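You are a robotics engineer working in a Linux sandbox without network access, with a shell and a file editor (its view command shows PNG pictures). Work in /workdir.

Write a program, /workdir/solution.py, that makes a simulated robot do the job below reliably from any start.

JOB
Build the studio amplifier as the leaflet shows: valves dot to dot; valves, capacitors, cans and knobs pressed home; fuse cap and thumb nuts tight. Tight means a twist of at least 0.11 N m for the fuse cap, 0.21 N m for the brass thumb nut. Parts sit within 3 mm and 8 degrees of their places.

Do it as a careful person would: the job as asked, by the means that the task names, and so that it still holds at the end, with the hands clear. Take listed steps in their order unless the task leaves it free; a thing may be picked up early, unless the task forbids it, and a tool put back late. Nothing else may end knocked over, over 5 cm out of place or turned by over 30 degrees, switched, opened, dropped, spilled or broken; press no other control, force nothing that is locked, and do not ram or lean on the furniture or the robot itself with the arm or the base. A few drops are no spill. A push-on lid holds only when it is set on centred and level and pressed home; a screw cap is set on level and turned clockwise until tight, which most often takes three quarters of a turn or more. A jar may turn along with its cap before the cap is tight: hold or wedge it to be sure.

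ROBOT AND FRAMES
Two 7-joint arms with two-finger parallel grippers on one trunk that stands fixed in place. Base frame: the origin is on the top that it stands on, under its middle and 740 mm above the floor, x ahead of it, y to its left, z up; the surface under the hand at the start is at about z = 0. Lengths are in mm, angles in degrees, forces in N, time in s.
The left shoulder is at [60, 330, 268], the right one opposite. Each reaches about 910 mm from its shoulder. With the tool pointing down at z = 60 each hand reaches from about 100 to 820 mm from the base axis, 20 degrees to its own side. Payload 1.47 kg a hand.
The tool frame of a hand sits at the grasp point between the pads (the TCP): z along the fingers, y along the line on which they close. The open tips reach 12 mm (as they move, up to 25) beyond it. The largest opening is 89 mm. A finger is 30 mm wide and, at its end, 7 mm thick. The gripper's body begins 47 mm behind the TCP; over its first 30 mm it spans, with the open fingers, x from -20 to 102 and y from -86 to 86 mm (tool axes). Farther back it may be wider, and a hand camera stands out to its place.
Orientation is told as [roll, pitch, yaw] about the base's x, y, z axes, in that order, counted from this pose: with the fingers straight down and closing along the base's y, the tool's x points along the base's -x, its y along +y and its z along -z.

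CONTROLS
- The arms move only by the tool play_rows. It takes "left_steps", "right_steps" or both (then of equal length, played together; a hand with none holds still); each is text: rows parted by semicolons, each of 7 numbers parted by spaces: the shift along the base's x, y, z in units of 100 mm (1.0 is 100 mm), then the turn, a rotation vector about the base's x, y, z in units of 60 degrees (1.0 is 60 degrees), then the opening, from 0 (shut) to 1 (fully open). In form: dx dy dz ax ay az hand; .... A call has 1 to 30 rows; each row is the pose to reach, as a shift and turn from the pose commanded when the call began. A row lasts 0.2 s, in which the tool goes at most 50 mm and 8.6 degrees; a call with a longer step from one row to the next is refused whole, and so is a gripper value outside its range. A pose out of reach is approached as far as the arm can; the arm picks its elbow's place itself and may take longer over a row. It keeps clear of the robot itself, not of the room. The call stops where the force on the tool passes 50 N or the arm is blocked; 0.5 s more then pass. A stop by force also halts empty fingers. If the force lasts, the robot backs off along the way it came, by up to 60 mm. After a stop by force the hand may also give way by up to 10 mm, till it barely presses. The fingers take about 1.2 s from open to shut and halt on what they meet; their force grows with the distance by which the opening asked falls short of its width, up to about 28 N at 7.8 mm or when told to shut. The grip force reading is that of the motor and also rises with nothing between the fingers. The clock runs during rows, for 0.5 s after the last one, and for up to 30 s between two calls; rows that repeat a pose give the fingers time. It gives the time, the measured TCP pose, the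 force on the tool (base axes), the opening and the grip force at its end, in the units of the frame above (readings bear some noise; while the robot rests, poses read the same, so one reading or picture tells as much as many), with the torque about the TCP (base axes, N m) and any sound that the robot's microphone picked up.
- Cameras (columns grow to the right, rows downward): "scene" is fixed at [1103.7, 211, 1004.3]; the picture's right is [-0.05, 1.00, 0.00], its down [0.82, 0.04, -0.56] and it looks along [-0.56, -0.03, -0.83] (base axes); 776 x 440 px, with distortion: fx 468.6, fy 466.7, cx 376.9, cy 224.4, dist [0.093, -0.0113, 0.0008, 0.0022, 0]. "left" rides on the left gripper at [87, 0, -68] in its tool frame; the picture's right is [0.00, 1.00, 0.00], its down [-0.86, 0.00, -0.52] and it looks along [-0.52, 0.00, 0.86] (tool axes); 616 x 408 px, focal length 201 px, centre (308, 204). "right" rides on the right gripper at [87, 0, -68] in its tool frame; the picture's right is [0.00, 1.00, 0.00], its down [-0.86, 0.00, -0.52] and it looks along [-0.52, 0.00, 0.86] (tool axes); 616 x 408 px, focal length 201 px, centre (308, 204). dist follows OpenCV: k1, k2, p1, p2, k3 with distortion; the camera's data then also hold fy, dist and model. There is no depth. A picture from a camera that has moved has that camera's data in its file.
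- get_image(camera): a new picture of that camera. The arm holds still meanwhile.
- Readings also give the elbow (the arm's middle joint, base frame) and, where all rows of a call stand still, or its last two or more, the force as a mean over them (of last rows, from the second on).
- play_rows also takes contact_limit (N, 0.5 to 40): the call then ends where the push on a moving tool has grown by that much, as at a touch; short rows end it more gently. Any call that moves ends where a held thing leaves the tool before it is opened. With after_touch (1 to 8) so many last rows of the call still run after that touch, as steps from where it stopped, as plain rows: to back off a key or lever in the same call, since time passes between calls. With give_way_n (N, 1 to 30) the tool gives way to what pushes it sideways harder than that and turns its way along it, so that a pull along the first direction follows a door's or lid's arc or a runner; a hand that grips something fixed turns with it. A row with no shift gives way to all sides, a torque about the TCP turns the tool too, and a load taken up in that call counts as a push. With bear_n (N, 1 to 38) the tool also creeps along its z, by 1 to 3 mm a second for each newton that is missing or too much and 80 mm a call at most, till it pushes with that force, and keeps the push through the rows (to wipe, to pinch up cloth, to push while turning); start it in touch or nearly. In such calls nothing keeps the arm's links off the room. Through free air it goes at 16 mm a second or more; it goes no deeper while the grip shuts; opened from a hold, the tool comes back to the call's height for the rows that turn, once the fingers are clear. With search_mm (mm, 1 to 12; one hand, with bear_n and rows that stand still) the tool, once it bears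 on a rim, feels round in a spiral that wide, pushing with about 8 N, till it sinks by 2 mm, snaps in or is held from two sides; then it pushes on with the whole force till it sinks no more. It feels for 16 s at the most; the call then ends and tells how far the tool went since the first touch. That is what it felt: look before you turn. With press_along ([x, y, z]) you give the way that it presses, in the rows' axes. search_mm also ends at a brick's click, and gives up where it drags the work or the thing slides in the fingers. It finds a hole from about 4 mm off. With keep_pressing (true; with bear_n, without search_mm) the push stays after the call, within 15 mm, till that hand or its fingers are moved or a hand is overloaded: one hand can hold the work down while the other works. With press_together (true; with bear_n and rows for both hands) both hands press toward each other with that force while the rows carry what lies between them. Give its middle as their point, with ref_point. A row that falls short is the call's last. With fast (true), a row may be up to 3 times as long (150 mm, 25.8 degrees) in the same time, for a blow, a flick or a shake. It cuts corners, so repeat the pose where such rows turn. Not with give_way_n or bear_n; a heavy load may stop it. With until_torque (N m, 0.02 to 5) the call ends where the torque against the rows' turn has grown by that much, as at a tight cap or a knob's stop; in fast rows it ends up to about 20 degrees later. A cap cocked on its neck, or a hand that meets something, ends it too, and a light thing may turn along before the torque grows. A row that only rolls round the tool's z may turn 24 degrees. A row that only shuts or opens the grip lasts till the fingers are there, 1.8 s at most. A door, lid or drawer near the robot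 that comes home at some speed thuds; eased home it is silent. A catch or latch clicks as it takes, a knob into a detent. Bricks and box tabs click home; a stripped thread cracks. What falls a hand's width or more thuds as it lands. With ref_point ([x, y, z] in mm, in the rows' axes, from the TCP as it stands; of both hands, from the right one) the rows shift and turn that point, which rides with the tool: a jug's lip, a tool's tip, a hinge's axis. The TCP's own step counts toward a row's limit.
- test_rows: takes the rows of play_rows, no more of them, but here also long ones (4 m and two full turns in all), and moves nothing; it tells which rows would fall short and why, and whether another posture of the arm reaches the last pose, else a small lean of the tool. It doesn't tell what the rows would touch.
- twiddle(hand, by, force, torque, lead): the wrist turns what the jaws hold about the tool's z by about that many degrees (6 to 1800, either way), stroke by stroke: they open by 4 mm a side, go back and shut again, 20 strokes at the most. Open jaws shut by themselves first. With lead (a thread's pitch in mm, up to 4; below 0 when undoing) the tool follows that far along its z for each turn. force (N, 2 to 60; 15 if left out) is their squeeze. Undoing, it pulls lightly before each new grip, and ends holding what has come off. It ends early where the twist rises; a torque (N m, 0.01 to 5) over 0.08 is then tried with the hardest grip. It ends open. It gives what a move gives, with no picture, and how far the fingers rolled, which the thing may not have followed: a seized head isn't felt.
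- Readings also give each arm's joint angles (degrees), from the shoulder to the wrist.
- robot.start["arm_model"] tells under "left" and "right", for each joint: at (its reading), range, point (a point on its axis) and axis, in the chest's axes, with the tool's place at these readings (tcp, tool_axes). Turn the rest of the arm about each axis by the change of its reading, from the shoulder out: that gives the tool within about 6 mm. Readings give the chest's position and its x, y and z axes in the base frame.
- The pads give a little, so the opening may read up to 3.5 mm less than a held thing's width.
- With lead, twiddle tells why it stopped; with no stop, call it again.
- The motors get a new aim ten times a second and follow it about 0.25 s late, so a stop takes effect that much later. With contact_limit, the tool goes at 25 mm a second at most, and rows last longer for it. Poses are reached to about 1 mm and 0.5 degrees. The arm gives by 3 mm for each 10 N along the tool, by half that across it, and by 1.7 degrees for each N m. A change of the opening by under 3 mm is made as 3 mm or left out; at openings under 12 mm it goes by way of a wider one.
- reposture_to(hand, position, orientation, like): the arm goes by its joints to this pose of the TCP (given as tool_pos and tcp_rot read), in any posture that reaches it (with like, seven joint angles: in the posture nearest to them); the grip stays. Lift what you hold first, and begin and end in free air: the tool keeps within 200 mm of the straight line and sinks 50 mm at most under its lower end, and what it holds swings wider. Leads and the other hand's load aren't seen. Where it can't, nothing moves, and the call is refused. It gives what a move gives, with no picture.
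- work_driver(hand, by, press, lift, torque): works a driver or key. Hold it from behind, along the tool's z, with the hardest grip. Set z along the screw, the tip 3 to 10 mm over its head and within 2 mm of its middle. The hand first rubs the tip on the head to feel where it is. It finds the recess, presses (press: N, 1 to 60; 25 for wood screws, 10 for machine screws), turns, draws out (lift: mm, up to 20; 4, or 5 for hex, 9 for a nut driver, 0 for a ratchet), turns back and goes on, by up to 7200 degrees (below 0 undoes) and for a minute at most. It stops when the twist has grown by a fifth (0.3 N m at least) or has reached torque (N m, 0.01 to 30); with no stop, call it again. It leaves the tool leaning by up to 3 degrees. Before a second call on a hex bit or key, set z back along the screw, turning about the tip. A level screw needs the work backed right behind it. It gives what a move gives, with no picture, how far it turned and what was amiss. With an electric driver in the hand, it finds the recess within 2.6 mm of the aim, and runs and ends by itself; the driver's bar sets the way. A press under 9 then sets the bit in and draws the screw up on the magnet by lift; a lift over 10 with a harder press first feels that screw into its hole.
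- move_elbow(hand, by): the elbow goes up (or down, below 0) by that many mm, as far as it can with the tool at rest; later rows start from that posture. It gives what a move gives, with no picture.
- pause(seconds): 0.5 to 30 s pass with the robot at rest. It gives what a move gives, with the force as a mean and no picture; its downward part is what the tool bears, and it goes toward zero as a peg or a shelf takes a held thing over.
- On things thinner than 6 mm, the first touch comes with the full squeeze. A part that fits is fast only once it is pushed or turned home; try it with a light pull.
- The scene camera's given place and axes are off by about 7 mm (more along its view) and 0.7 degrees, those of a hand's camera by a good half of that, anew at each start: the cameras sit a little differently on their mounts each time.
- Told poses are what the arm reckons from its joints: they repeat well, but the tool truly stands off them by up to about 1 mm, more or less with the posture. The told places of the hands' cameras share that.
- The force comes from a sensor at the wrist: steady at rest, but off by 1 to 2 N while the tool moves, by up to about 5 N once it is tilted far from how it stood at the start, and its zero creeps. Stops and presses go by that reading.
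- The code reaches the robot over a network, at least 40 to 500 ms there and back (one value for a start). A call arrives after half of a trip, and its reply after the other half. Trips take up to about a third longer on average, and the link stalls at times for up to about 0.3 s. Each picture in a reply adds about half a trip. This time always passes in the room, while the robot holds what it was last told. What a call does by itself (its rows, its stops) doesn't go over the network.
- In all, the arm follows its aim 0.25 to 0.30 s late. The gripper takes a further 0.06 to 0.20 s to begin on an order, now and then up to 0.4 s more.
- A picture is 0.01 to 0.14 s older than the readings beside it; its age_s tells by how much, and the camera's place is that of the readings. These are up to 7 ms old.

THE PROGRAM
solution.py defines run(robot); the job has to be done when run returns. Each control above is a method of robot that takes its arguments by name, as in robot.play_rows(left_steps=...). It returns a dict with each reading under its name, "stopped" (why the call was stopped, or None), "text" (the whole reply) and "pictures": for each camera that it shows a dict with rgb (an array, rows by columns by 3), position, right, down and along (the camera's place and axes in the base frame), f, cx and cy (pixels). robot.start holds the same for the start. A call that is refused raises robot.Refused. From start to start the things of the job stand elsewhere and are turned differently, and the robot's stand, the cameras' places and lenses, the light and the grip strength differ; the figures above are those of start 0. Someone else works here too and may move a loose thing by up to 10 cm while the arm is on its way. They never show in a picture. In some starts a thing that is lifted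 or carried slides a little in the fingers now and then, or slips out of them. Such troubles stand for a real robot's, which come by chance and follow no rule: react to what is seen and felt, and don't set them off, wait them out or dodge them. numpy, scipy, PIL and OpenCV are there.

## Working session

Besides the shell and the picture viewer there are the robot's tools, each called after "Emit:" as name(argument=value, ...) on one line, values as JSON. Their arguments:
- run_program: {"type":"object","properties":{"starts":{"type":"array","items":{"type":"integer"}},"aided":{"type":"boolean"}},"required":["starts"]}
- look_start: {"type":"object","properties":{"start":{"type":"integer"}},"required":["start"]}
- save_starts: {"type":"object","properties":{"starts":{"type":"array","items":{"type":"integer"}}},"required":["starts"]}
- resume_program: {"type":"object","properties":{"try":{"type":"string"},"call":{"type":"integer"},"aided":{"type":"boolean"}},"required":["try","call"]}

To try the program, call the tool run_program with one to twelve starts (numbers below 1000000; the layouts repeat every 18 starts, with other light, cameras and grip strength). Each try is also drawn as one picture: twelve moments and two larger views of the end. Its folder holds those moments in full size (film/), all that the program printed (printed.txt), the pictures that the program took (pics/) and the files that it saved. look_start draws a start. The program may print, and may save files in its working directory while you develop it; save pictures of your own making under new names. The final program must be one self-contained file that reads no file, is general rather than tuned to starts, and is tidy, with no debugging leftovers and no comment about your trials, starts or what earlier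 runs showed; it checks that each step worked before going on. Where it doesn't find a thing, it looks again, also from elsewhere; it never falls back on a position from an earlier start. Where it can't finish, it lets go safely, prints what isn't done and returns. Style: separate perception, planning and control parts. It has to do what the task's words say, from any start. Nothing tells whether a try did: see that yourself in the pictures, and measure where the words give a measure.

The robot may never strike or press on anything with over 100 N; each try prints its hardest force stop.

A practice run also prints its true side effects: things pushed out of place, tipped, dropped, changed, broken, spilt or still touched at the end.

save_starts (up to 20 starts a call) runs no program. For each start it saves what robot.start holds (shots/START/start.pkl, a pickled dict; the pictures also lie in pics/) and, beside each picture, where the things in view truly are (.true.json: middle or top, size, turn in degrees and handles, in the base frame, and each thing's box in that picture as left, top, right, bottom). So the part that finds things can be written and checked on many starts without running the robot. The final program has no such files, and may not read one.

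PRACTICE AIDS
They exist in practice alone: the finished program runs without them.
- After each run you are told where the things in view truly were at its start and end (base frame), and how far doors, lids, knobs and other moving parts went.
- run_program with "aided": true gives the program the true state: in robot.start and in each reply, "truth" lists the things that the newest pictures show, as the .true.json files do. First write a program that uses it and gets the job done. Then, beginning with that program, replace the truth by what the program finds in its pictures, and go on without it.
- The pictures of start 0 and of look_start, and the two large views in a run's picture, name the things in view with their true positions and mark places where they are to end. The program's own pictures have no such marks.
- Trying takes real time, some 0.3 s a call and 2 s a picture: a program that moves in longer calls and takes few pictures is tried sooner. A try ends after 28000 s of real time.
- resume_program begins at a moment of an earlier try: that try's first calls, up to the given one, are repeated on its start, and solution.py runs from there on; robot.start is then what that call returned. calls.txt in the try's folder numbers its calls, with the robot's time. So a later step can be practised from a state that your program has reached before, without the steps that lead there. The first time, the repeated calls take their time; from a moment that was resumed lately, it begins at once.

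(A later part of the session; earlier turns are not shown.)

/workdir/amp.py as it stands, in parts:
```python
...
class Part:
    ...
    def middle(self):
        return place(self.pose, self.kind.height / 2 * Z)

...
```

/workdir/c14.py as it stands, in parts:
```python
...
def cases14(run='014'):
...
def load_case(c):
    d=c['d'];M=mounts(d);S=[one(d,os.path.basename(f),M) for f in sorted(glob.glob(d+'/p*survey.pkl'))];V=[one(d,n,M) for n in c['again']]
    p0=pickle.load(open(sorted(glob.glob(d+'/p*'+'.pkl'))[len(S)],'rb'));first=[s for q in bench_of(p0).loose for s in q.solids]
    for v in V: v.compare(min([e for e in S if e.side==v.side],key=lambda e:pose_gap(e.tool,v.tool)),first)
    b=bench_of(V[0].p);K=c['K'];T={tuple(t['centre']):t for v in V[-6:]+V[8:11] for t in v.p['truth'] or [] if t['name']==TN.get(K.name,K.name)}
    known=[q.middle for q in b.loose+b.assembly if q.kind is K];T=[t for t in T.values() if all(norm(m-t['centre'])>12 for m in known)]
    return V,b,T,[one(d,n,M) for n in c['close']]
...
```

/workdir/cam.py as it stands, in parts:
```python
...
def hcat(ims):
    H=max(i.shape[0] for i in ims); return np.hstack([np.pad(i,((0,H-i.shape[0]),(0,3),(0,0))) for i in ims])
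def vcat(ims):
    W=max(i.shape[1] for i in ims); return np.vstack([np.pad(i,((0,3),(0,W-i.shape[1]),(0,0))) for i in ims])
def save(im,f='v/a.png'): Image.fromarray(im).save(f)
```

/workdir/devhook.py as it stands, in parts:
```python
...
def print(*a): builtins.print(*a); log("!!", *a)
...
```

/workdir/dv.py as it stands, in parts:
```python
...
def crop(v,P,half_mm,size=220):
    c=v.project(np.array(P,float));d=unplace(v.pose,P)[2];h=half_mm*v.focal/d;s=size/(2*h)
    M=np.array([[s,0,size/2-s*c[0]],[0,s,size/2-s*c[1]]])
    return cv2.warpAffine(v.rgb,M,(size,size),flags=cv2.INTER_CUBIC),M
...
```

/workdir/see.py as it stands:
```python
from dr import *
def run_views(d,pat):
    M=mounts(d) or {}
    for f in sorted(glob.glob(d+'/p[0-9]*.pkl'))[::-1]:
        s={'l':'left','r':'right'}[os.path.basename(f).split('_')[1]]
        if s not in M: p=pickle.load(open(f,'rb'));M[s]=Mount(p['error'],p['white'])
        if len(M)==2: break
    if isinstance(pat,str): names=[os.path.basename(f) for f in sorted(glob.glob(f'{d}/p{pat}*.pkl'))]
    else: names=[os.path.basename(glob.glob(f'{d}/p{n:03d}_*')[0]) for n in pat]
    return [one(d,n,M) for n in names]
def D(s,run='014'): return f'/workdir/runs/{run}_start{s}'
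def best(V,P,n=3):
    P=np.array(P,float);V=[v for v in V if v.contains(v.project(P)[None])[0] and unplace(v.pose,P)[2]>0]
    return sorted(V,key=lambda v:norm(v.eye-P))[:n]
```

```bash
cd /workdir; cat src/65_grasps.py
```

```text
# ======================================================================================================================
# Planning: grasps and places
# ======================================================================================================================

SPINS = np.arange(0, 360, 10)
ANY_WAY, EITHER_WAY, ONE_WAY = tuple(SPINS), (0, 180), (0,)
STANDOFF, SHOVE_GAP = 85.0, 5.0
BENCH_MARGIN = 30.0          # how far outside the outline round the fixtures a part may be left


@dataclass
class Handling:
    """How a kind of part is held and put in. Clear, strands, seat and home are heights of its foot over the bench."""
    hold: float              # the height on the part at which the pads take it
    inset: float             # how far the fingertips reach past that point
    lean: int                # how far the tool may lean while it puts the part in
    turns: tuple             # the ways round in which it fits
    clear: float             # nothing of its socket is higher than this
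    strands: float           # where it stops if it misses the socket
    seat: float              # how far the hand takes it down
    home: float              # where it ends
    snaps: bool = False      # whether it has to be pressed home
    torque: float = 0.0      # the twist (N m) to which it is screwed down
    thread: int = 0          # about how far it turns on its way from seat to home
    totter: int = 0          # how far it may be tilted when it is let go and still come to stand


HANDLING = {KNOB: Handling(12, 8, 30, ONE_WAY, 66, 66, 53, 53, snaps=True, totter=20),
            FUSE: Handling(32, 7, 30, ANY_WAY, 77, 77, 57, 52),
            CAP: Handling(17, 9, 30, ANY_WAY, 90, 77, 73, 68, torque=0.2, thread=1080, totter=20),
            CAPACITOR: Handling(68, 16, 0, EITHER_WAY, 50, 50, 37, 37, snaps=True),
            DRIVER: Handling(57, 16, 0, ONE_WAY, 59, 50, 36, 36, snaps=True),
            CAN: Handling(56, 16, 20, EITHER_WAY, 116, 59, 50, 50, snaps=True),
            OUTPUT: Handling(79, 19, 0, ONE_WAY, 50, 50, 36, 36, snaps=True),
            RECTIFIER: Handling(75, 17, 0, ONE_WAY, 50, 50, 36, 36, snaps=True),
            GUARD: Handling(13, 7.5, 20, EITHER_WAY, 170, 164, 153, 150),
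            NUT: Handling(11, 6, 20, ANY_WAY, 183, 183, 177.5, 171, torque=0.32, thread=2100, totter=10)}


@dataclass
class Place:
    """Where a part is to be put, in the frame of a fixture, with heights of its foot as in Handling."""
    fixture: Fixture
    at: tuple
    turns: tuple
    clear: float
    strands: float
    seat: float
    axes: np.ndarray = field(default_factory=lambda: np.eye(3))

    def pose(self, height, angle=0):
        return self.fixture.pose @ pose_of((*self.at, height), turn(Z, angle) @ self.axes)

    def beside(self, shift):
        return replace(self, at=self.at + (shift @ self.fixture.pose[:3, :3])[:2])

    def tilted(self, axes, rise):
        return replace(self, axes=axes, clear=self.clear + rise, strands=self.strands + rise, seat=self.seat + rise)

    @property
    def flat(self):
        return self.seat == self.strands

    def takes(self, height):
        """Whether a part whose foot is at this height has found its way in."""
        return self.flat or height < max(self.seat + 2.5, (self.seat + self.strands) / 2)


def socket_for(kind, at, bench):
    handling = HANDLING[kind]
    return Place(bench.chassis, at, handling.turns, handling.clear, handling.strands, handling.seat)


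@dataclass
class Grasp:
    side: str
    grip: np.ndarray         # the tool's pose in the part's frame
    opening: float
    place: Place
    cost: float


@dataclass
class Shove:
    side: str
    start: np.ndarray        # the poses of the shut fingers
    end: np.ndarray


def grip_on(kind, spin, pitch=0, retreat=0.0):
    if kind is KNOB:
        spin = (spin // 45 + 0.5) * 45                               # the pads lie on two of its eight flats
    handling, axes = HANDLING[kind], tool_axes(spin, pitch)
    return pose_of(handling.hold * Z - (fingertip(kind.width) - handling.inset + retreat) * axes[:, 2], axes)


@lru_cache(maxsize=None)
def spare_grips(kind):
    """The grips that can lift a round part at all, with the fingers pointing toward its +x: their poses, the part's
    size between the pads, and how poor a hold each gives."""
    heights, step, found = np.arange(0.5, kind.height), np.clip(kind.radius // 4, 2, 5), []
    radii, skin = kind.radius_at(heights), np.concatenate([solid.skin(12) for solid in kind.solids])
    shifts = np.arange(0, kind.height / 2 + 16, step)
    shifts = np.r_[-shifts[:0:-1], shifts]
    for pitch, roll in [*product(range(0, 181, 10), (0, 180)), (90, 90), (90, -90)]:
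        axes, endwise = tool_axes(0, pitch) @ turn(Z, roll), roll % 180 != 0
        for aside, ahead in product(shifts, shifts):
            deepest = kind.radius - 1.8 - aside * axes[0, 0] - 15 * abs(axes[0, 0])      # for a part that lies flat
            ahead += deepest / axes[0, 2] % step if axes[0, 2] > 0.7 else 2
            tips = pose_of(kind.height / 2 * Z + axes @ (aside, 0, ahead), axes)
            x, _, z = unplace(tips, heights[:, None] * Z).T
            widest = np.max(radii, where=(abs(x) < 16) & (z < 1), initial=0)
            pinched = (abs(x) < 14) & (z < -1) & (z > -33) & (radii > max(widest - 1, 0))
            if pinched.sum() < (3 if kind.height < 40 else 8):
                continue
            span = kind.height if endwise else 2 * widest + 0.8
            grip = tips @ pose_of(-fingertip(span) * Z)
            if clearance(HAND_SOLIDS, unplace(grip, skin)).min() > 4:
                cost = (1.5 * max(0, 10 - pinched.sum()) + max(0, 8 + z[pinched].min()) + abs(x[pinched].mean()) / 3
                        + abs(heights[pinched].mean() - HANDLING[kind].hold) / 6 + endwise * kind.height / 8)
                found.append((grip, round(span), cost))
    return [np.array(column) for column in zip(*found)]


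def backed(tools, distance):
    """Tool poses moved as nearly upward as they can go without the pads touching what lies between them."""
    tools = np.array(tools)
    closing = tools[..., :3, 1]
    tools[..., :3, 3] += distance * unit(Z - closing[..., 2:] * closing)
    return tools


def tightness(linkage, tools, width, slack, solids):
    """How tight it is to come down to each tool pose and move the fingers there; infinite where it can't be done."""
    tips = np.concatenate([solid.skin(15) for solid in finger_solids(width + slack)[:2]])
    fine = clearance(solids, tips @ tools[:, :3, :3].transpose(0, 2, 1) + tools[:, None, :3, 3], 3).min(axis=1) >= 1.2
    strain = np.zeros(len(tools))
    if fine.any():
        joints, reached = linkage.posture_for(np.concatenate([tools[fine], backed(tools[fine], STANDOFF)]))
        strain[fine] = linkage.strain(joints).reshape(2, -1).max(axis=0)
        fine[fine] = reached.reshape(2, -1).all(axis=0) & (linkage.forearm_clearance(joints[:fine.sum()], solids) > 5)
    room = np.full(len(tools), 10.0)
    for opening, rise in [(width, 0), *product([width + slack], (0, 9, 35, 65))]:
        if fine.any():
            found = hand_clearance(backed(tools[fine], rise), opening, solids)
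            room[fine] = np.minimum(room[fine], found if rise else 10)
            fine[fine] = found >= (2.5 if rise else 1.2)
    return np.where(fine, (10 - room) ** 2 / 6 + 8 * strain, np.inf)


def turning(starts, ends):
    """A small cost for each turn of the hand from one pose to another."""
    return abs(wrap(bearing(ends[..., :3, 1].T) - bearing(starts[..., :3, 1].T))).T / 120


def slant_cost(up):
    """What speaks against a tool with the vertical along this direction of its frame: pads that are not level with
    each other, or fingers that lie too flat."""
    roll = abs(up[..., 1])
    return np.where((up[..., 2] < -0.3) & (roll < 0.52), 30 * roll, np.inf)


def picking_costs(part, linkage, solids, pitch, slack):
    """Grips from all sides of a part, as deep as the ground allows, and how hard it is to take it by each."""
    kind, slant = part.kind, np.radians(pitch)
    cost = slant_cost(np.array([part.pose[2] @ grip_on(kind, spin, pitch) for spin in SPINS]))
    if kind is GUARD:
        cost[SPINS % 180 != 0] = np.inf
    elif kind.marked_on("side"):
        cost += 6 * ramp(abs(wrap(SPINS - 90)), 20, 70) ** 2         # keeps the dot in the camera's sight
    usable = np.isfinite(cost)
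    for retreat in np.arange(0, HANDLING[kind].inset + 7.5 * abs(np.sin(slant)) - 3.5 * abs(np.cos(slant)), 2.0):
        grips = np.array([grip_on(kind, spin, pitch, retreat) for spin in SPINS])
        total = cost + retreat / 8
        if usable.any():
            total[usable] += tightness(linkage, part.pose @ grips[usable], kind.width, slack, solids)
        if np.isfinite(total).any() or not usable.any():
            break
    return grips, total


def plan_grasp(part, spot, lean, linkages, solids):
    """The easiest of the usual grasps by which a part can be taken and put in a place, or None.
    The linkages are given by side, the preferred arm first."""
    best = None
    choices = [(8 * rank + abs(pitch) / 3 + (14 - slack) / 2, side, pitch, slack)
               for (rank, side), pitch, slack in product(enumerate(linkages), range(-lean, lean + 1, 10), (14, 7))]
    for prior, side, pitch, slack in sorted(choices):
        if best and prior >= best.cost:
            break
        grips, cost = picking_costs(part, linkages[side], solids, pitch, slack)
        cost[part.tried(side, grips)] = np.inf
        if prior + cost.min() + 1 < (best.cost if best else np.inf):
            seats = spot.pose(spot.seat) @ grips
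            ends = (np.arange(len(SPINS))[:, None] + np.array(spot.turns) // 10) % len(SPINS)
            seat_cost, needed = np.full(len(SPINS), np.inf), np.unique(ends[np.isfinite(cost)])
            seat_cost[needed] = tightness(linkages[side], seats[needed], part.kind.width, 9, solids)
            total = prior + cost + (seat_cost[ends] + turning((part.pose @ grips)[:, None], seats[ends])).min(axis=1)
            if total.min() < (best.cost if best else np.inf):
                best = Grasp(side, grips[total.argmin()], part.kind.width + slack, spot, total.min())
    return best


def releases(kind, rest):
    """For each spare grip, how to let the part go on level ground so that it comes to rest tilted by this much
    (0 is upright, 90 lying): its tilt as it is let go, the height of its foot then, and what speaks against that."""
    grips, totter, options = spare_grips(kind)[0], HANDLING[kind].totter, []
    skin = np.concatenate([solid.skin(4) for solid in kind.solids])
    corners = np.concatenate([solid.skin(400) for solid in finger_solids(kind.width) + HAND_SOLIDS])
    margins = np.where(corners[:, 2] < -40, 5, 1.7)
    for tilt in rest + np.arange(0, totter * (rest < 180) + 1, 10):
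        up = turn(Y, tilt)[2]
        rise, ups = -(skin @ up).min(), up @ grips[:, :3, :3]
        drop = np.maximum(0, (margins - ups @ corners.T).max(axis=1) - grips[:, :3, 3] @ up - rise)
        cost = (tilt - rest) / 5 + 2 * drop + slant_cost(ups) + (angle_between(ups, -Z) / 25) ** 2
        options.append([np.full(len(grips), tilt), rise + drop, np.where(drop <= 6 * (totter > 0), cost, np.inf)])
    options = np.array(options)
    return options[options[:, 2].argmin(axis=0), :, np.arange(len(grips))].T


def easiest_place(linkage, grip, span, places, tilt, rise, solids):
    """How hard it is to let go of a part in the best of these places, tilted and raised as given, and that place."""
    spots = [spot.tilted(turn(Y, tilt), rise) for spot in places]
    ways = [(rank, spot.pose(spot.seat, angle) @ grip) for rank, spot in enumerate(spots) for angle in spot.turns[::3]]
    ranks, seats = (np.array(column) for column in zip(*ways))
    cost = tightness(linkage, seats, span, 9, solids) + np.minimum(ranks, 12) / 4
    return cost.min(), spots[ranks[cost.argmin()]]


def plan_regrasp(part, rest, places, linkages, solids):
    """An easy grasp of any sort by which a round part can be brought to rest in one of the places, or None."""
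    grips, spans, holds = spare_grips(part.kind)
    tilts, rises, letting_go = releases(part.kind, rest)
    spins = np.array([pose_of(axes=turn(Z, spin)) for spin in SPINS])
    ups = np.einsum("si,nij->snj", (part.pose @ spins)[:, 2, :3], grips[:, :3, :3])
    priors = holds + letting_go + slant_cost(ups) + (angle_between(ups, -Z) / 25) ** 2
    order = np.argsort(priors, axis=None)[:np.isfinite(priors).sum()]

    @lru_cache(maxsize=None)
    def best_place(side, index):
        return easiest_place(linkages[side], grips[index], spans[index], places, tilts[index], rises[index], solids)

    best = None
    for chunk in np.array_split(order, len(order) // 400 + 1):
        if not places or not len(chunk) or best and priors.flat[chunk[0]] + 6 > best.cost:
            break
        spin, index = np.unravel_index(chunk, priors.shape)
        turned = spins[spin] @ grips[index]
        for (rank, side), slack, span in product(enumerate(linkages), (14, 7), np.unique(spans[index])):
            group = np.flatnonzero((spans[index] == span) & ~part.tried(side, turned))
            cost = priors.flat[chunk[group]] + 8 * rank + (14 - slack) / 2
            if not len(group) or span + slack > FULL_OPENING or best and cost[0] + 6 > best.cost:
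                continue
            cost += tightness(linkages[side], part.pose @ turned[group], span, slack, solids)
            for total, i in sorted(zip(cost, group))[:3]:
                if total < (best.cost - 2 if best else np.inf):
                    seat_cost, spot = best_place(side, index[i])
                    if total + seat_cost < (best.cost if best else np.inf):
                        spot = spot.tilted(spot.axes @ spins[spin[i], :3, :3].T, 0)
                        best = Grasp(side, turned[i], span + slack, spot, total + seat_cost)
    return best


def room_beside(kind, pose, solids):
    """How much room there would be beside a part that rests at this pose."""
    points = np.concatenate([solid.placed(pose).skin(14) for solid in kind.solids])
    return clearance([solid for solid in solids if solid.top > points[:, 2].min() + 3], points, 80).min()


def standing_places(part, bench):
    """Free places where a part can be stood upright, first those on its own tray: holes for a capacitor's two pins,
    else flat spots."""
    kind, home, solids, chosen = part.kind, bench.tray_of(part.kind), bench.solids(without=part), []
    for tray in sorted(bench.trays.values(), key=lambda tray: tray is not home):
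        flats = [at for at in product([0] if kind is GUARD else range(-72, 73, 36), range(-108, 109, 36))
                 if all(norm(np.subtract(at, hole)) > 24 for hole in tray.holes)]
        spots, seat = (tray.holes, TRAY_TOP - kind.sunk) if kind is CAPACITOR else (flats, TRAY_TOP)
        places = [Place(tray, at, EITHER_WAY if kind is GUARD else ANY_WAY, TRAY_TOP, TRAY_TOP, seat) for at in spots]
        feet = np.reshape([spot.pose(0)[:3, 3] for spot in places], (-1, 3))
        crowding = np.array([max(0, 60 - room_beside(kind, spot.pose(TRAY_TOP), solids)) for spot in places])
        costs = 4 * crowding + abs(norm((feet - SHOULDERS[nearest_side(tray.pose[:3, 3])])[:, :2]) - 450)
        chosen += [places[i] for i in np.argsort(costs) if crowding[i] < 46][:7 if tray is home else 3]
    return chosen


@lru_cache(maxsize=None)
def standing_grip(kind):
    """The best grip for standing up a part that lies in the open along +x, with the tilt and rise at which it is let go."""
    grips, spans, holds = spare_grips(kind)
    tilts, rises, letting_go = releases(kind, 0)
    tools = pose_of(kind.radius * Z, turn(Y, 90)) @ grips
    costs = holds + letting_go + slant_cost(tools[:, 2, :3])
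    best = next(i for i in np.argsort(costs) if hand_clearance(tools[[i]], spans[i], [BENCH])[0] > 2)
    return grips[best], tilts[best], rises[best]


def lying_places(part, bench, linkages, stands):
    """Clear places on or between the fixtures where a part can be laid down so that one of the arms can stand it up."""
    kind, tray, solids = part.kind, bench.trays[VALVE_TRAY], bench.obstacles(without=part)
    feet, yaws = np.hsplit(np.array(list(product(range(-90, 800, 20), range(-240, 240, 20), [0], range(0, 360, 45)))), [3])
    axes = place(tray.pose, feet[:, None] + np.linspace(0, kind.height, 5)[:, None] * spokes(yaws))
    edges = (axes[:, :, None] + 22 * spokes(np.arange(0, 360, 45))).reshape(len(feet), -1, 3)
    levels = bench.ground(edges)
    usable = (np.ptp(levels, axis=1) == 0) & (levels[:, 0] < PLATE) & (bench.outside(axes).max(axis=1) < BENCH_MARGIN)
    usable[usable] = clearance(solids, edges[usable] + (levels[usable, :, None] + kind.radius + 5) * Z).min(axis=1) > kind.radius
    spots = [Place(tray, tuple(feet[i, :2]), tuple(yaws[i]), *[levels[i, 0]] * 3)
             for i in sorted(np.flatnonzero(usable), key=lambda i: norm(axes[i, 2] - part.middle) + 3 * max(0, bench.outside(axes[i, 2])))]
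    grip, tilt, rise = standing_grip(kind)
    tools = np.array([spot.tilted(turn(Y, 90), 0).pose(spot.seat + kind.radius, *spot.turns) @ grip for spot in spots])
    costs = np.full(len(spots), np.inf)
    for linkage in linkages.values():
        if spots and stands and easiest_place(linkage, grip, kind.width, stands, tilt, rise, solids)[0] < np.inf:
            costs = np.minimum(costs, tightness(linkage, tools, kind.width, 14, solids))
    chosen = []
    for spot, cost in zip(spots, costs):
        if cost < 14 and all(spot.turns != other.turns or norm(np.subtract(spot.at, other.at)) > 50 for other in chosen):
            chosen.append(spot)
    return chosen[:40]


def plan_move(part, socket, bench, linkages):
    """The grasp that takes a part to its socket, or else to a place from which that is easier; None if there is none."""
    solids = bench.obstacles(without=part)
    grasp = part.upright and plan_grasp(part, socket, HANDLING[part.kind].lean, linkages, solids)
    if grasp:
        return grasp
    stands = standing_places(part, bench)
    if part.kind is GUARD:
        return next(filter(None, (plan_grasp(part, spot, 30, linkages, solids) for spot in stands)), None)
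    elsewhere = [spot for spot in stands if norm((spot.pose(0)[:3, 3] - part.middle)[:2]) > 20]
    return (plan_regrasp(part, 0, elsewhere if part.upright else stands, linkages, solids)
            or plan_regrasp(part, 90, lying_places(part, bench, linkages, stands), linkages, solids)
            or part.axis[2] < -0.7 and plan_regrasp(part, 180, elsewhere, linkages, solids) or None)


def shifts_to_room(part, bench, solids):
    """Level shifts, as direction and distance, by which a part can slide to where a hand has more room; the best first."""
    skin = np.concatenate([solid.skin(8) for solid in part.solids])
    walls = [solid for solid in solids if solid.top > skin[:, 2].min() + 3]
    angles, distances = np.arange(0, 360, 15), np.arange(0, 241, 8)
    ways = spokes(angles + bearing(part.axis))
    shifts = ways[:, None] * distances[:, None]
    middles, touching = part.middle + shifts, min(clearance(walls, skin).min(), 0)
    free = ((clearance(walls, shifts[:, :, None] + skin, 1).min(axis=2) > touching - 1.5)
            & (bench.outside(middles) < max(BENCH_MARGIN, bench.outside(part.middle)))
            & ((bench.ground(middles + 12 * ways[:, None]) == PLATE) == (bench.ground(part.middle) == PLATE)))
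    heights, needs = np.array([(0, part.kind.radius + 18), (30, 45), (75, 60), (115, 70)]).T
    room = np.minimum((clearance(walls, middles[:, :, None] + heights[:, None] * Z, 80) - needs).min(axis=2), 0)
    aslant = 6 * np.sin(np.radians(2 * angles[:, None])) ** 2 * (abs(part.axis[2]) < 0.7)
    gain = np.where(np.logical_and.accumulate(free, axis=1), room - room[0, 0] - distances / 25 - aslant, 0)
    return [(ways[i], distances[gain[i].argmax()]) for i in np.argsort(-gain.max(axis=1)) if gain[i].max() > 2]


def plan_shove(part, bench, linkages):
    """How shut fingers can push a part that no grasp reaches to where there is more room, or None."""
    solids, fingers = bench.obstacles(without=part), np.concatenate([solid.skin(7) for solid in finger_solids(0)[:4]])
    leans = [(0, 0), *product((20, 40), range(0, 360, 45))]
    for way, distance in shifts_to_room(part, bench, solids):
        starts, priors = [], []
        for heading, (lean, toward), aside, rise in product(range(0, 360, 90), leans, (0, -0.5, 0.5), (-0.4, 0.3)):
            axes = turn(spokes(toward), lean) @ tool_axes(bearing(way) + heading)
            tips = part.middle + aside * part.kind.radius * np.cross(Z, way) - fingertip(0) * axes[:, 2]
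            tips[2] = part.middle[2] + rise * part.kind.radius - (fingers @ axes[2]).min()
            gaps = clearance(part.solids, tips + fingers @ axes.T - np.arange(0, 120, 2)[:, None, None] * way).min(axis=1)
            starts.append(pose_of(tips - 2 * np.argmax(gaps > SHOVE_GAP - 1) * way, axes))
            priors.append(lean / 10 + 6 * abs(aside) + 3 * rise + 2 * (heading % 180 == 0))
        for side, linkage in linkages.items():
            cost = priors + tightness(linkage, np.array(starts), 0, 0, [*solids, *part.solids])
            for i in np.argsort(cost)[:min(40, np.isfinite(cost).sum())]:
                end = shifted(starts[i], (distance + SHOVE_GAP) * way)
                if np.isfinite(tightness(linkage, np.array(glide(starts[i], end, 12, 8)), 0, 0, solids)).all():
                    return Shove(side, starts[i], end)
    return None


def plan_turn(linkage, tool, load, spot, solids):
    """Which way round to put a held part in a place, or None if no way leaves room for the hand."""
    seats = np.array([spot.pose(spot.seat + (5 if spot.flat else 2), angle) @ inverse(load.pose) for angle in spot.turns])
    cost = tightness(linkage, seats, load.span, 7, solids) + turning(tool, seats)
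    return spot.turns[int(cost.argmin())] if np.isfinite(cost.min()) else None


def turning_room(linkage, joints, tool, centre, way, opening, solids):
    """How far a hand can turn about the vertical through a point: anticlockwise for way 1, clockwise for -1."""
    angles = way * np.arange(10, 301, 10)
    tools = np.array([swung(tool, turn(Z, angle), centre) for angle in angles])
    rolled = -linkage.roll * way * joints[6] + abs(angles)
    free = linkage.posture_for(tools)[1] & (rolled < 155) & (hand_clearance(backed(tools, 4), opening, solids) > 4)
    return 10 * int(np.argmin(np.append(free, False)))


def nearest_side(point):
    return min(SHOULDERS, key=lambda side: norm(SHOULDERS[side] - point))


def rest_pose(side):
    outward = np.sign(SHOULDERS[side][1])
    return pose_of((470, outward * 620, 420), tool_axes(-outward * 30))


def showing_poses(side, roll):
    """Poses high over the bench in which a hand points what it holds toward the other arm's side."""
    toward = -90 * np.sign(SHOULDERS[side][1])
    return [spun(pose_of((x, -toward * 0.7, 450), tool_axes(toward * share, 55)), roll)
            for x, share in product((470, 540, 400), (1, 0.8))]


def facing_poses(part):
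    """Poses from which a hand's camera sees the foot and the upper side of a part that the other hand shows."""
    return [camera_on(place(part.pose, 8 * Z), distance, angle, elevation, 90 - elevation - 12)
            for distance, elevation, angle in product((135, 160), (0, 10), fanned(bearing(part.axis), 12, 1))]
```

```bash
cd /workdir; cat /tmp/bash_jobs.1000/592ad296bdc0/rc 2>/dev/null; tail -n 6 o0.txt o1.txt; cat two.sh; cat src/30_kit.py; grep -n "^def \|^class \|    def " src/10_geometry.py
```

```text
==> o0.txt <==
94.3 valve tilt134 0.14:e61943/26 0.12:e61943/27 -> 0.13/0.25:e61933/29 23+1s
95.1 fuse tilt0 0.61:e1/0 0.27:e170/0 0.25:e492/0 -> 0.55/0.24:e1/0 13+0s
95.3 valve tilt109 0.11:e13/19 0.11:e564/21 -> 0.18/0.23:e14/21 25+1s
96.1 knob tilt88 0.31:e3/2 -> 0.44/0.38:e1/2 17+0s
97.1 fuse tilt90 0.44:e1/0 0.28:e261/90 0.24:e562/90 -> 0.39/0.24:e1/1 13+0s
97.3 valve tilt92 0.41:e1/0 0.29:e103/3 0.13:e585/2 25+0s

==> o1.txt <==
94.2 se_cap tilt0 0.60:e2/0 -> 0.46/0.36:e1/0 10+0s
94.4 valve tilt0 0.47:e2/0 -> 0.39/0.23:e2/0 19+0s
95.2 ld_can tilt90 0.15:e909/1 -> 0.10/0.31:e901/1 19+1s
95.4 mb_nut tilt? 0.56:notruth 0.18:notruth 0.11:notruth 11+0s
96.2 acitor tilt90 0.43:e2/1 -> 0.51/0.36:e13/1 20+0s
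97.2 valve tilt92 0.47:e1/1 0.13:e681/3 0.12:e770/2 -> 0.45/0.25:e1/1 27+1s
#!/bin/bash
export OMP_NUM_THREADS=1 OPENBLAS_NUM_THREADS=1
f=$1; shift
python3 $f 0 2 "$@" > o0.txt 2>&1 &
python3 $f 1 2 "$@" > o1.txt 2>&1; wait; cat o0.txt o1.txt | sort -k2,2 -s
# ======================================================================================================================
# Dimensions: the kit
# ======================================================================================================================

@dataclass
class Edges:
    """Points on a body's edges, each with the edge's direction, the normals of the two faces that meet there, and
    the side on which the picture is brighter (zero where that is not known)."""
    points: np.ndarray
    tangents: np.ndarray
    faces: np.ndarray
    brighter: np.ndarray

    @staticmethod
    def join(pieces):
        return Edges(*(np.concatenate([getattr(piece, name) for piece in pieces]) for name in Edges.__annotations__))

    @staticmethod
    def circle(centre, radius, brighter=0, faces=((0, 1), (0, 1)), spacing=3.0):
        """A level circle; brighter is +1 for outside, and each face is given as its (outward, upward) normal."""
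        count = max(8, int(2 * np.pi * radius / spacing))
        out = spokes(np.arange(count) * 360 / count)
        normals = np.stack([a * out + b * Z for a, b in faces], axis=1)
        return Edges(np.array(centre) + radius * out, np.cross(Z, out), normals, brighter * out)

    @staticmethod
    def rectangle(half_length, half_width, height, brighter=0, faces=((0, 1), (0, 1)), spacing=6.0):
        pieces = []
        for out, distance, half in zip(spokes([0, 90, 180, 270]), [half_length, half_width] * 2,
                                       [half_width, half_length] * 2):
            along = np.cross(Z, out)
            points = distance * out + height * Z + np.arange(spacing / 2 - half, half, spacing)[:, None] * along
            each = np.ones((len(points), 1))
            normals = np.stack([each * (a * out + b * Z) for a, b in faces], axis=1)
            pieces.append(Edges(points, each * along, normals, each * brighter * out))
        return Edges.join(pieces)

    def where(self, chosen):
        return Edges(self.points[chosen], self.tangents[chosen], self.faces[chosen], self.brighter[chosen])

    def facing(self, eye):
        """The edges that a convex body shows to an eye given in its own frame."""
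        return self.where(np.einsum("nfk,nk->nf", self.faces, unit(eye - self.points)).max(axis=1) > 0.12)


# The chassis' frame stands on the bench under its middle, with x toward the fuse holder and y toward the back.
PLATE = 50.0
CAPACITOR_SOCKETS = [(-22, 68), (34, 68)]
DRIVER_SOCKETS = [(-135, -68), (-70, -68)]
OUTPUT_SOCKETS = [(0, 0), (62, 0)]
RECTIFIER_SOCKET = (-62, 0)
SHAFTS = [(-8, -68), (40, -68), (88, -68)]
FUSE_HOLDER = (140, -68)
POSTS = [(100, 0), (-100, 0)]
OPEN_RINGS = [*CAPACITOR_SOCKETS, *OUTPUT_SOCKETS, RECTIFIER_SOCKET]
RING_RADII = (16.8, 22.3)

CHASSIS_SHAPES = [Solid.box((-170, -105, 0), (170, 105, PLATE)),
                  Solid.box((-156, 40, PLATE), (-75, 100, 122)), Solid.box((84, 41, PLATE), (156, 99, 116)),
                  Solid.cylinder(*FUSE_HOLDER, PLATE, 77, 8.5),
                  *(Solid.cylinder(*at, PLATE, 59, 18.5) for at in DRIVER_SOCKETS),
                  *(Solid.cylinder(*at, PLATE, 66, 3) for at in SHAFTS),
                  *(Solid.cylinder(*at, PLATE, 166, 6) for at in POSTS),
                  *(Solid.cylinder(*at, 166, 183, 3) for at in POSTS)]


def printed_edges():
    """What is printed on the chassis' plate: its border, the rings round the sockets and the dots before them."""
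    pieces = [Edges.rectangle(167.7, 102.6, PLATE, -1)]
    pieces += [Edges.circle((*at, PLATE), RING_RADII[0], -1) for at in OPEN_RINGS]
    pieces += [Edges.circle((*at, PLATE), RING_RADII[1], +1) for at in OPEN_RINGS + DRIVER_SOCKETS]
    for x, y in [*OUTPUT_SOCKETS, RECTIFIER_SOCKET, *DRIVER_SOCKETS]:
        pieces.append(Edges.circle((x, y - 25, PLATE), 3.9, -1))
    return Edges.join(pieces)


@dataclass(eq=False)
class Fixture:
    """The chassis or a tray. Its first shape is the box on whose top parts may rest."""
    shapes: list
    edges: Edges
    holes: list = ()
    pose: np.ndarray = None

    @property
    def solids(self):
        return [shape.placed(self.pose) for shape in self.shapes]

    @property
    def top(self):
        return self.shapes[0].top

    def at(self, pose):
        return replace(self, pose=pose)


def tray(half_length, half_width, holes=()):
    rim = Edges.rectangle(half_length, half_width, TRAY_TOP, faces=((0, 1), (1, 0)))
    return Fixture([Solid.box((-half_length, -half_width, 0), (half_length, half_width, TRAY_TOP))],
                   Edges.join([rim, *(Edges.circle((x, y, TRAY_TOP), 9, +1, spacing=2) for x, y in holes)]), holes)


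TRAY_TOP = 20.0
CHASSIS = Fixture(CHASSIS_SHAPES, printed_edges())
VALVE_TRAY = tray(105, 140, [(-75, -100), (0, -100), (75, -100), (-40, 0), (50, 0), (-60, 100), (30, 100)])
SMALL_TRAY = tray(120, 150)

26:def norm(v):
30:def unit(v):
35:def wrap(angle):
39:def ramp(value, none, full):
43:def turn(axis, angle):
48:def rotation_vector(matrix):
52:def angle_between(a, b):
56:def bearing(v):
61:def spokes(angles):
67:def pose_of(position=(0, 0, 0), axes=np.eye(3)):
73:def place(pose, points):
78:def unplace(pose, points):
82:def inverse(pose):
86:def shifted(pose, shift):
90:def swung(pose, rotation, centre):
95:def spun(pose, angle):
100:def pose_gap(a, b):
105:def least_turn(a, b):
113:def tool_axes(heading, lean=0.0):
118:def heading_of(tool):
123:class Solid:
130:    def box(low, high):
135:    def cylinder(x, y, bottom, top, radius):
139:    def rod(start, end, radius):
144:    def top(self):
147:    def placed(self, pose):
150:    def distance(self, points):
158:    def entry(self, eye, points):
172:    def skin(self, spacing):
182:def clearance(solids, points, horizon=40.0):
197:def free_range(solids, eye, points):
```

```bash
cd /workdir; sleep 120; cat /tmp/bash_jobs.1000/592ad296bdc0/rc 2>/dev/null; tail -n 5 o0.txt o1.txt; cat dr.py; cat dv.py | head -80
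```

```text
0
==> o0.txt <==
97.1 fuse tilt90 0.44:e1/0 0.28:e261/90 0.24:e562/90 -> 0.39/0.24:e1/1 13+0s
97.3 valve tilt92 0.41:e1/0 0.29:e103/3 0.13:e585/2 25+0s
98.2 se_cap tilt90 0.59:e1/0 -> 0.66/0.36:e1/0 11+0s
98.4 valve tilt85 0.36:e1/2 -> 0.31/0.23:e2/1 25+1s
99.2 valve tilt92 0.23:e10/2 0.14:e601/3 0.12:e535/21 -> 0.24/0.25:e12/2 27+1s

==> o1.txt <==
97.2 valve tilt92 0.47:e1/1 0.13:e681/3 0.12:e770/2 -> 0.45/0.25:e1/1 27+1s
98.1 knob tilt0 0.49:e1/0 -> 0.68/0.38:e1/0 15+0s
98.3 ld_can tilt0 0.39:e2/0 0.13:e148/92 -> 0.62/0.31:e1/0 22+0s
99.1 fuse tilt0 0.35:e15/0 0.27:e155/0 0.23:e16/0 -> 0.37/0.24:e15/0 13+0s
99.3 mb_nut tilt? 0.57:notruth 0.15:notruth 0.13:notruth -> 0.45/0.22:notruth [333. 159.  58.] [0. 0. 1.] 10+0s
from dv import *
import os
KN={k.name:k for k in HANDLING}
def one(d,name,M):
    p=pickle.load(open(f'{d}/{name}','rb'));T=pose_of(*p['tool'])
    v=View(p,M[p['side']],[s.placed(T) for s in finger_solids(p['width'])+HAND_SOLIDS[:2]]);v.p=p;v.name=name;v.tool=T;v.side=p['side'];return v
def mounts(d):
    M={}
    for f in sorted(glob.glob(d+'/p[0-9]*again*.pkl')):
        s={'l':'left','r':'right'}[os.path.basename(f).split('_')[1]]
        if s not in M: p=pickle.load(open(f,'rb'));M[s]=Mount(p['error'],p['white'])
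    return M
def bench_of(p):
    b=Bench()
    for top,holes,pose in p['fixtures']:
        if top>30: b.chassis=CHASSIS.at(pose)
        else: m=VALVE_TRAY if holes else SMALL_TRAY;b.trays[m]=m.at(pose)
    b.loose=[Part(KN[k],P) for k,P in p['loose']];b.fitted=[Part(KN[k],P) for k,P in p['fitted']]
    return b
def sets():
    for f in sorted(glob.glob('/workdir/runs/013_*/again*.pkl')):
        yield os.path.dirname(f),pickle.load(open(f,'rb')),f[-6:-4]
def again_views(d,A,M):
    V=[]
    for a,b in A['pairs']:
        v=one(d,a,M);v.earlier=one(d,b,M);V.append(v)
    return V
def drops():
    for d in sorted(glob.glob('/workdir/runs/013_*')):
        if os.path.exists(d+'/drops.pkl'):
            M=mounts(d)
            for i,r in enumerate(pickle.load(open(d+'/drops.pkl','rb'))):
                r.update(d=d,id=f'{d[-2:]}.{i}',M=M,K=KN[r['kind']]);yield r
def closeups(r): return [one(r['d'],n,r['M']) for n in r['views']]
LAB=pickle.load(open('/workdir/labels.pkl','rb')) if os.path.exists('/workdir/labels.pkl') else {}
def links(d):
    st=pickle.load(open(d+'/start.pkl','rb'))
    return {s:Linkage(st['arm_model'][s],np.array(st['chest position'])) for s in SHOULDERS}
def free_socket(K,b):
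    for k,at in STEPS:
        if k is K and not any(q.kind is K and norm(q.pose[:2,3]-at)<5 for q in b.fitted): return socket_for(K,at,b)
def home_links(K,b,L):
    home=nearest_side(b.tray_of(K).pose[:3,3]);return {s:L[s] for s in sorted(L,key=lambda s:s!=home)}
def say(g,so):
    if not g: return 'NONE'
    return f"{g.side[0]} pitch{angle_between(g.grip[:3,2],-Z):.0f} cost{g.cost:.0f} "+('socket' if g.place is so else 'stand' if g.place.axes[2,2]>.5 else 'lie')
def say(g,so,K=None):
    if not g: return 'NONE'
    if not hasattr(g,'grip'): return f'SHOVE {g}'
    s=f"{g.side[0]} pitch{angle_between(g.grip[:3,2],-Z):.0f} open{g.opening:.0f} cost{g.cost:.0f} "
    return s+('socket' if g.place is so else f'tilt{angle_between(g.place.axes[:,2],Z):.0f} seat{g.place.seat:.0f} at{np.round(g.place.pose(0)[:2,3])}')+(' endwise' if abs(g.grip[2,1])>.7 else '')
def plot(b,q,extra=(),half=110,size=300):
    c=q.middle;g=np.linspace(-half,half,size);P=np.stack(np.meshgrid(c[0]+g,c[1]-g),-1);P=np.dstack([P,np.zeros((size,size))])
    def height(S):
        h=np.zeros((size,size))
        for s in S:
            if norm(s.pose[:2,3]-c[:2])<half*1.5+norm(s.half): h=np.maximum(h,np.nan_to_num(1e5*(1-s.entry(np.r_[c[:2],1e5],P)),neginf=0))
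        return h
    h=height(b.obstacles(without=q));im=np.dstack([255-np.clip(h*1.3,0,230)]*3).astype(np.uint8)
    im[height(q.solids)>0]=(255,80,80)
    for S,col in extra: m=height(S)>0;im[m]=im[m]//2+np.array(col)//2
    return np.ascontiguousarray(im)
from amp import *
STAND=MAST+COLUMNS
import pickle,glob,time,json,sys
from cam import hcat,vcat,save,grid
np.set_printoptions(precision=2,suppress=True,linewidth=170)
def oldview(f,mount):
    p=pickle.load(open(f,'rb'));T=pose_of(*p['tool'])
    v=View(p,mount,[s.placed(T) for s in finger_solids(p['width'])+HAND_SOLIDS[:2]]);v.p=p;return v
def desc(T): return np.r_[T[:3,3],bearing(T[:3,0]),angle_between(T[:3,2],Z)]
def load(d,pat='*'):
    "all views of a run folder, with the last calibration of each camera"
    M={'left':Mount(),'right':Mount()};V=[]
    for f in sorted(glob.glob(f'{d}/p[0-9]*_{pat}.pkl')):
        p=pickle.load(open(f,'rb'));m=M[p['side']];m.error=p['error'];m.white=p['white']/((1.05,1,.9) if '/008_' in '/'+d else 1)
        T=pose_of(*p['tool']);v=View(p,m,[s.placed(T) for s in finger_solids(p['width'])+HAND_SOLIDS[:2]]);v.p=p;v.name=f.split('/')[-1][:-4];v.tool=T;v.side=p['side'];V.append(v)
    return V
def truth_of(v): return v.p['truth'] or []
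def crop(v,P,half_mm,size=220):
    c=v.project(np.array(P,float));d=unplace(v.pose,P)[2];h=half_mm*v.focal/d;s=size/(2*h)
    M=np.array([[s,0,size/2-s*c[0]],[0,s,size/2-s*c[1]]])
    return cv2.warpAffine(v.rgb,M,(size,size),flags=cv2.INTER_CUBIC),M
def dots(im,M,px,col=(0,255,0)):
    for p in px@M[:,:2].T+M[:,2]:
        x,y=int(round(p[0])),int(round(p[1]))
        if 0<=x<im.shape[1]-1 and 0<=y<im.shape[0]-1: im[y:y+2,x:x+2]=col
    return im
def target_of(v):
    "truth thing that a close-up was aimed at"
    tag=v.name.split('_')[2];c=[t for t in truth_of(v) if t['name'].replace(' ','')==tag]
    if not c: return None
    return min(c,key=lambda t:min(angle_between(np.array(t['centre'])-v.eye,v.pose[:3,2])*2,norm((np.array(t['centre'])-v.tool[:3,3])[:2])))
RUNS=sorted(glob.glob('/workdir/runs/008_*'))
KINDS={'can capacitor':CAPACITOR,'driver valve':DRIVER,'rectifier valve':RECTIFIER,'output valve':OUTPUT,'fluted knob':KNOB,'fuse cap':CAP,'shield can':CAN,'cartridge fuse':FUSE,'valve guard':GUARD,'nut':NUT}
def upright_pose(t): return pose_of((*t['centre'][:2],t['foot_top_z'][0]),turn(Z,t['yaw']))
def overlay(v,K,P,half=None,size=260,col=(0,255,0)):
    im,M=crop(v,place(P,(0,0,K.height/2)),half or max(K.height*.55,K.solids[0].half[0]*1.1)+10,size)
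    return dots(im,M,v.project(place(P,K.outline(unplace(P,v.eye)).points)),col)
def with_nuts(tr):
    t=[t for t in tr if t['name']=='fuse cap'][0];T=pose_of(t['centre'],turn(Z,t['yaw']))
    return tr+[dict(name='nut',centre=place(T,q),yaw=t['yaw'],tilt=0,foot_top_z=[20,36],size=[28,28,16]) for q in((-160,70,-5),(-80,70,-5))]
```

```bash
cd /workdir; export OMP_NUM_THREADS=1 OPENBLAS_NUM_THREADS=1; cat > t.py <<'E'
from c14 import *
rows=[]
for c in cases14():
    if c['id'] in('91.2','93.1','93.2','95.3','99.1','99.2'):
        V,b,T,C=load_case(c);print(c['id'],[(t['centre'],t['tilt'],t['yaw']) for t in T],len(C),[ (q.kind.name,q.middle.round()) for q in b.loose if q.kind is c['K']])
        P=T[0]['centre'];rows.append(hcat([crop(v,P,c['K'].height*.6+15,200)[0] for v in best(V,P,4)+(best(C,P,3) if C else [])]))
save(vcat(rows))
E
python3 t.py
```

```text
91.2 [([555.0, 187.0, 86.0], 0, 81.0)] 0 []
93.1 [([563.0, 197.0, 68.0], 145, -173.0)] 3 []
93.2 [([846.0, -760.0, -724.0], 90, -62.0)] 0 [('capacitor', array([ 177., -138.,   50.]))]
95.3 [([144.0, 60.0, 30.0], 109, 26.0)] 3 [('output valve', array([ 84., -68.,  64.]))]
99.1 [([664.0, 284.0, 54.0], 0, -14.0)] 3 []
99.2 [([347.0, -69.0, 14.0], 92, 31.0)] 3 [('driver valve', array([ 347., -201.,   40.]))]
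```

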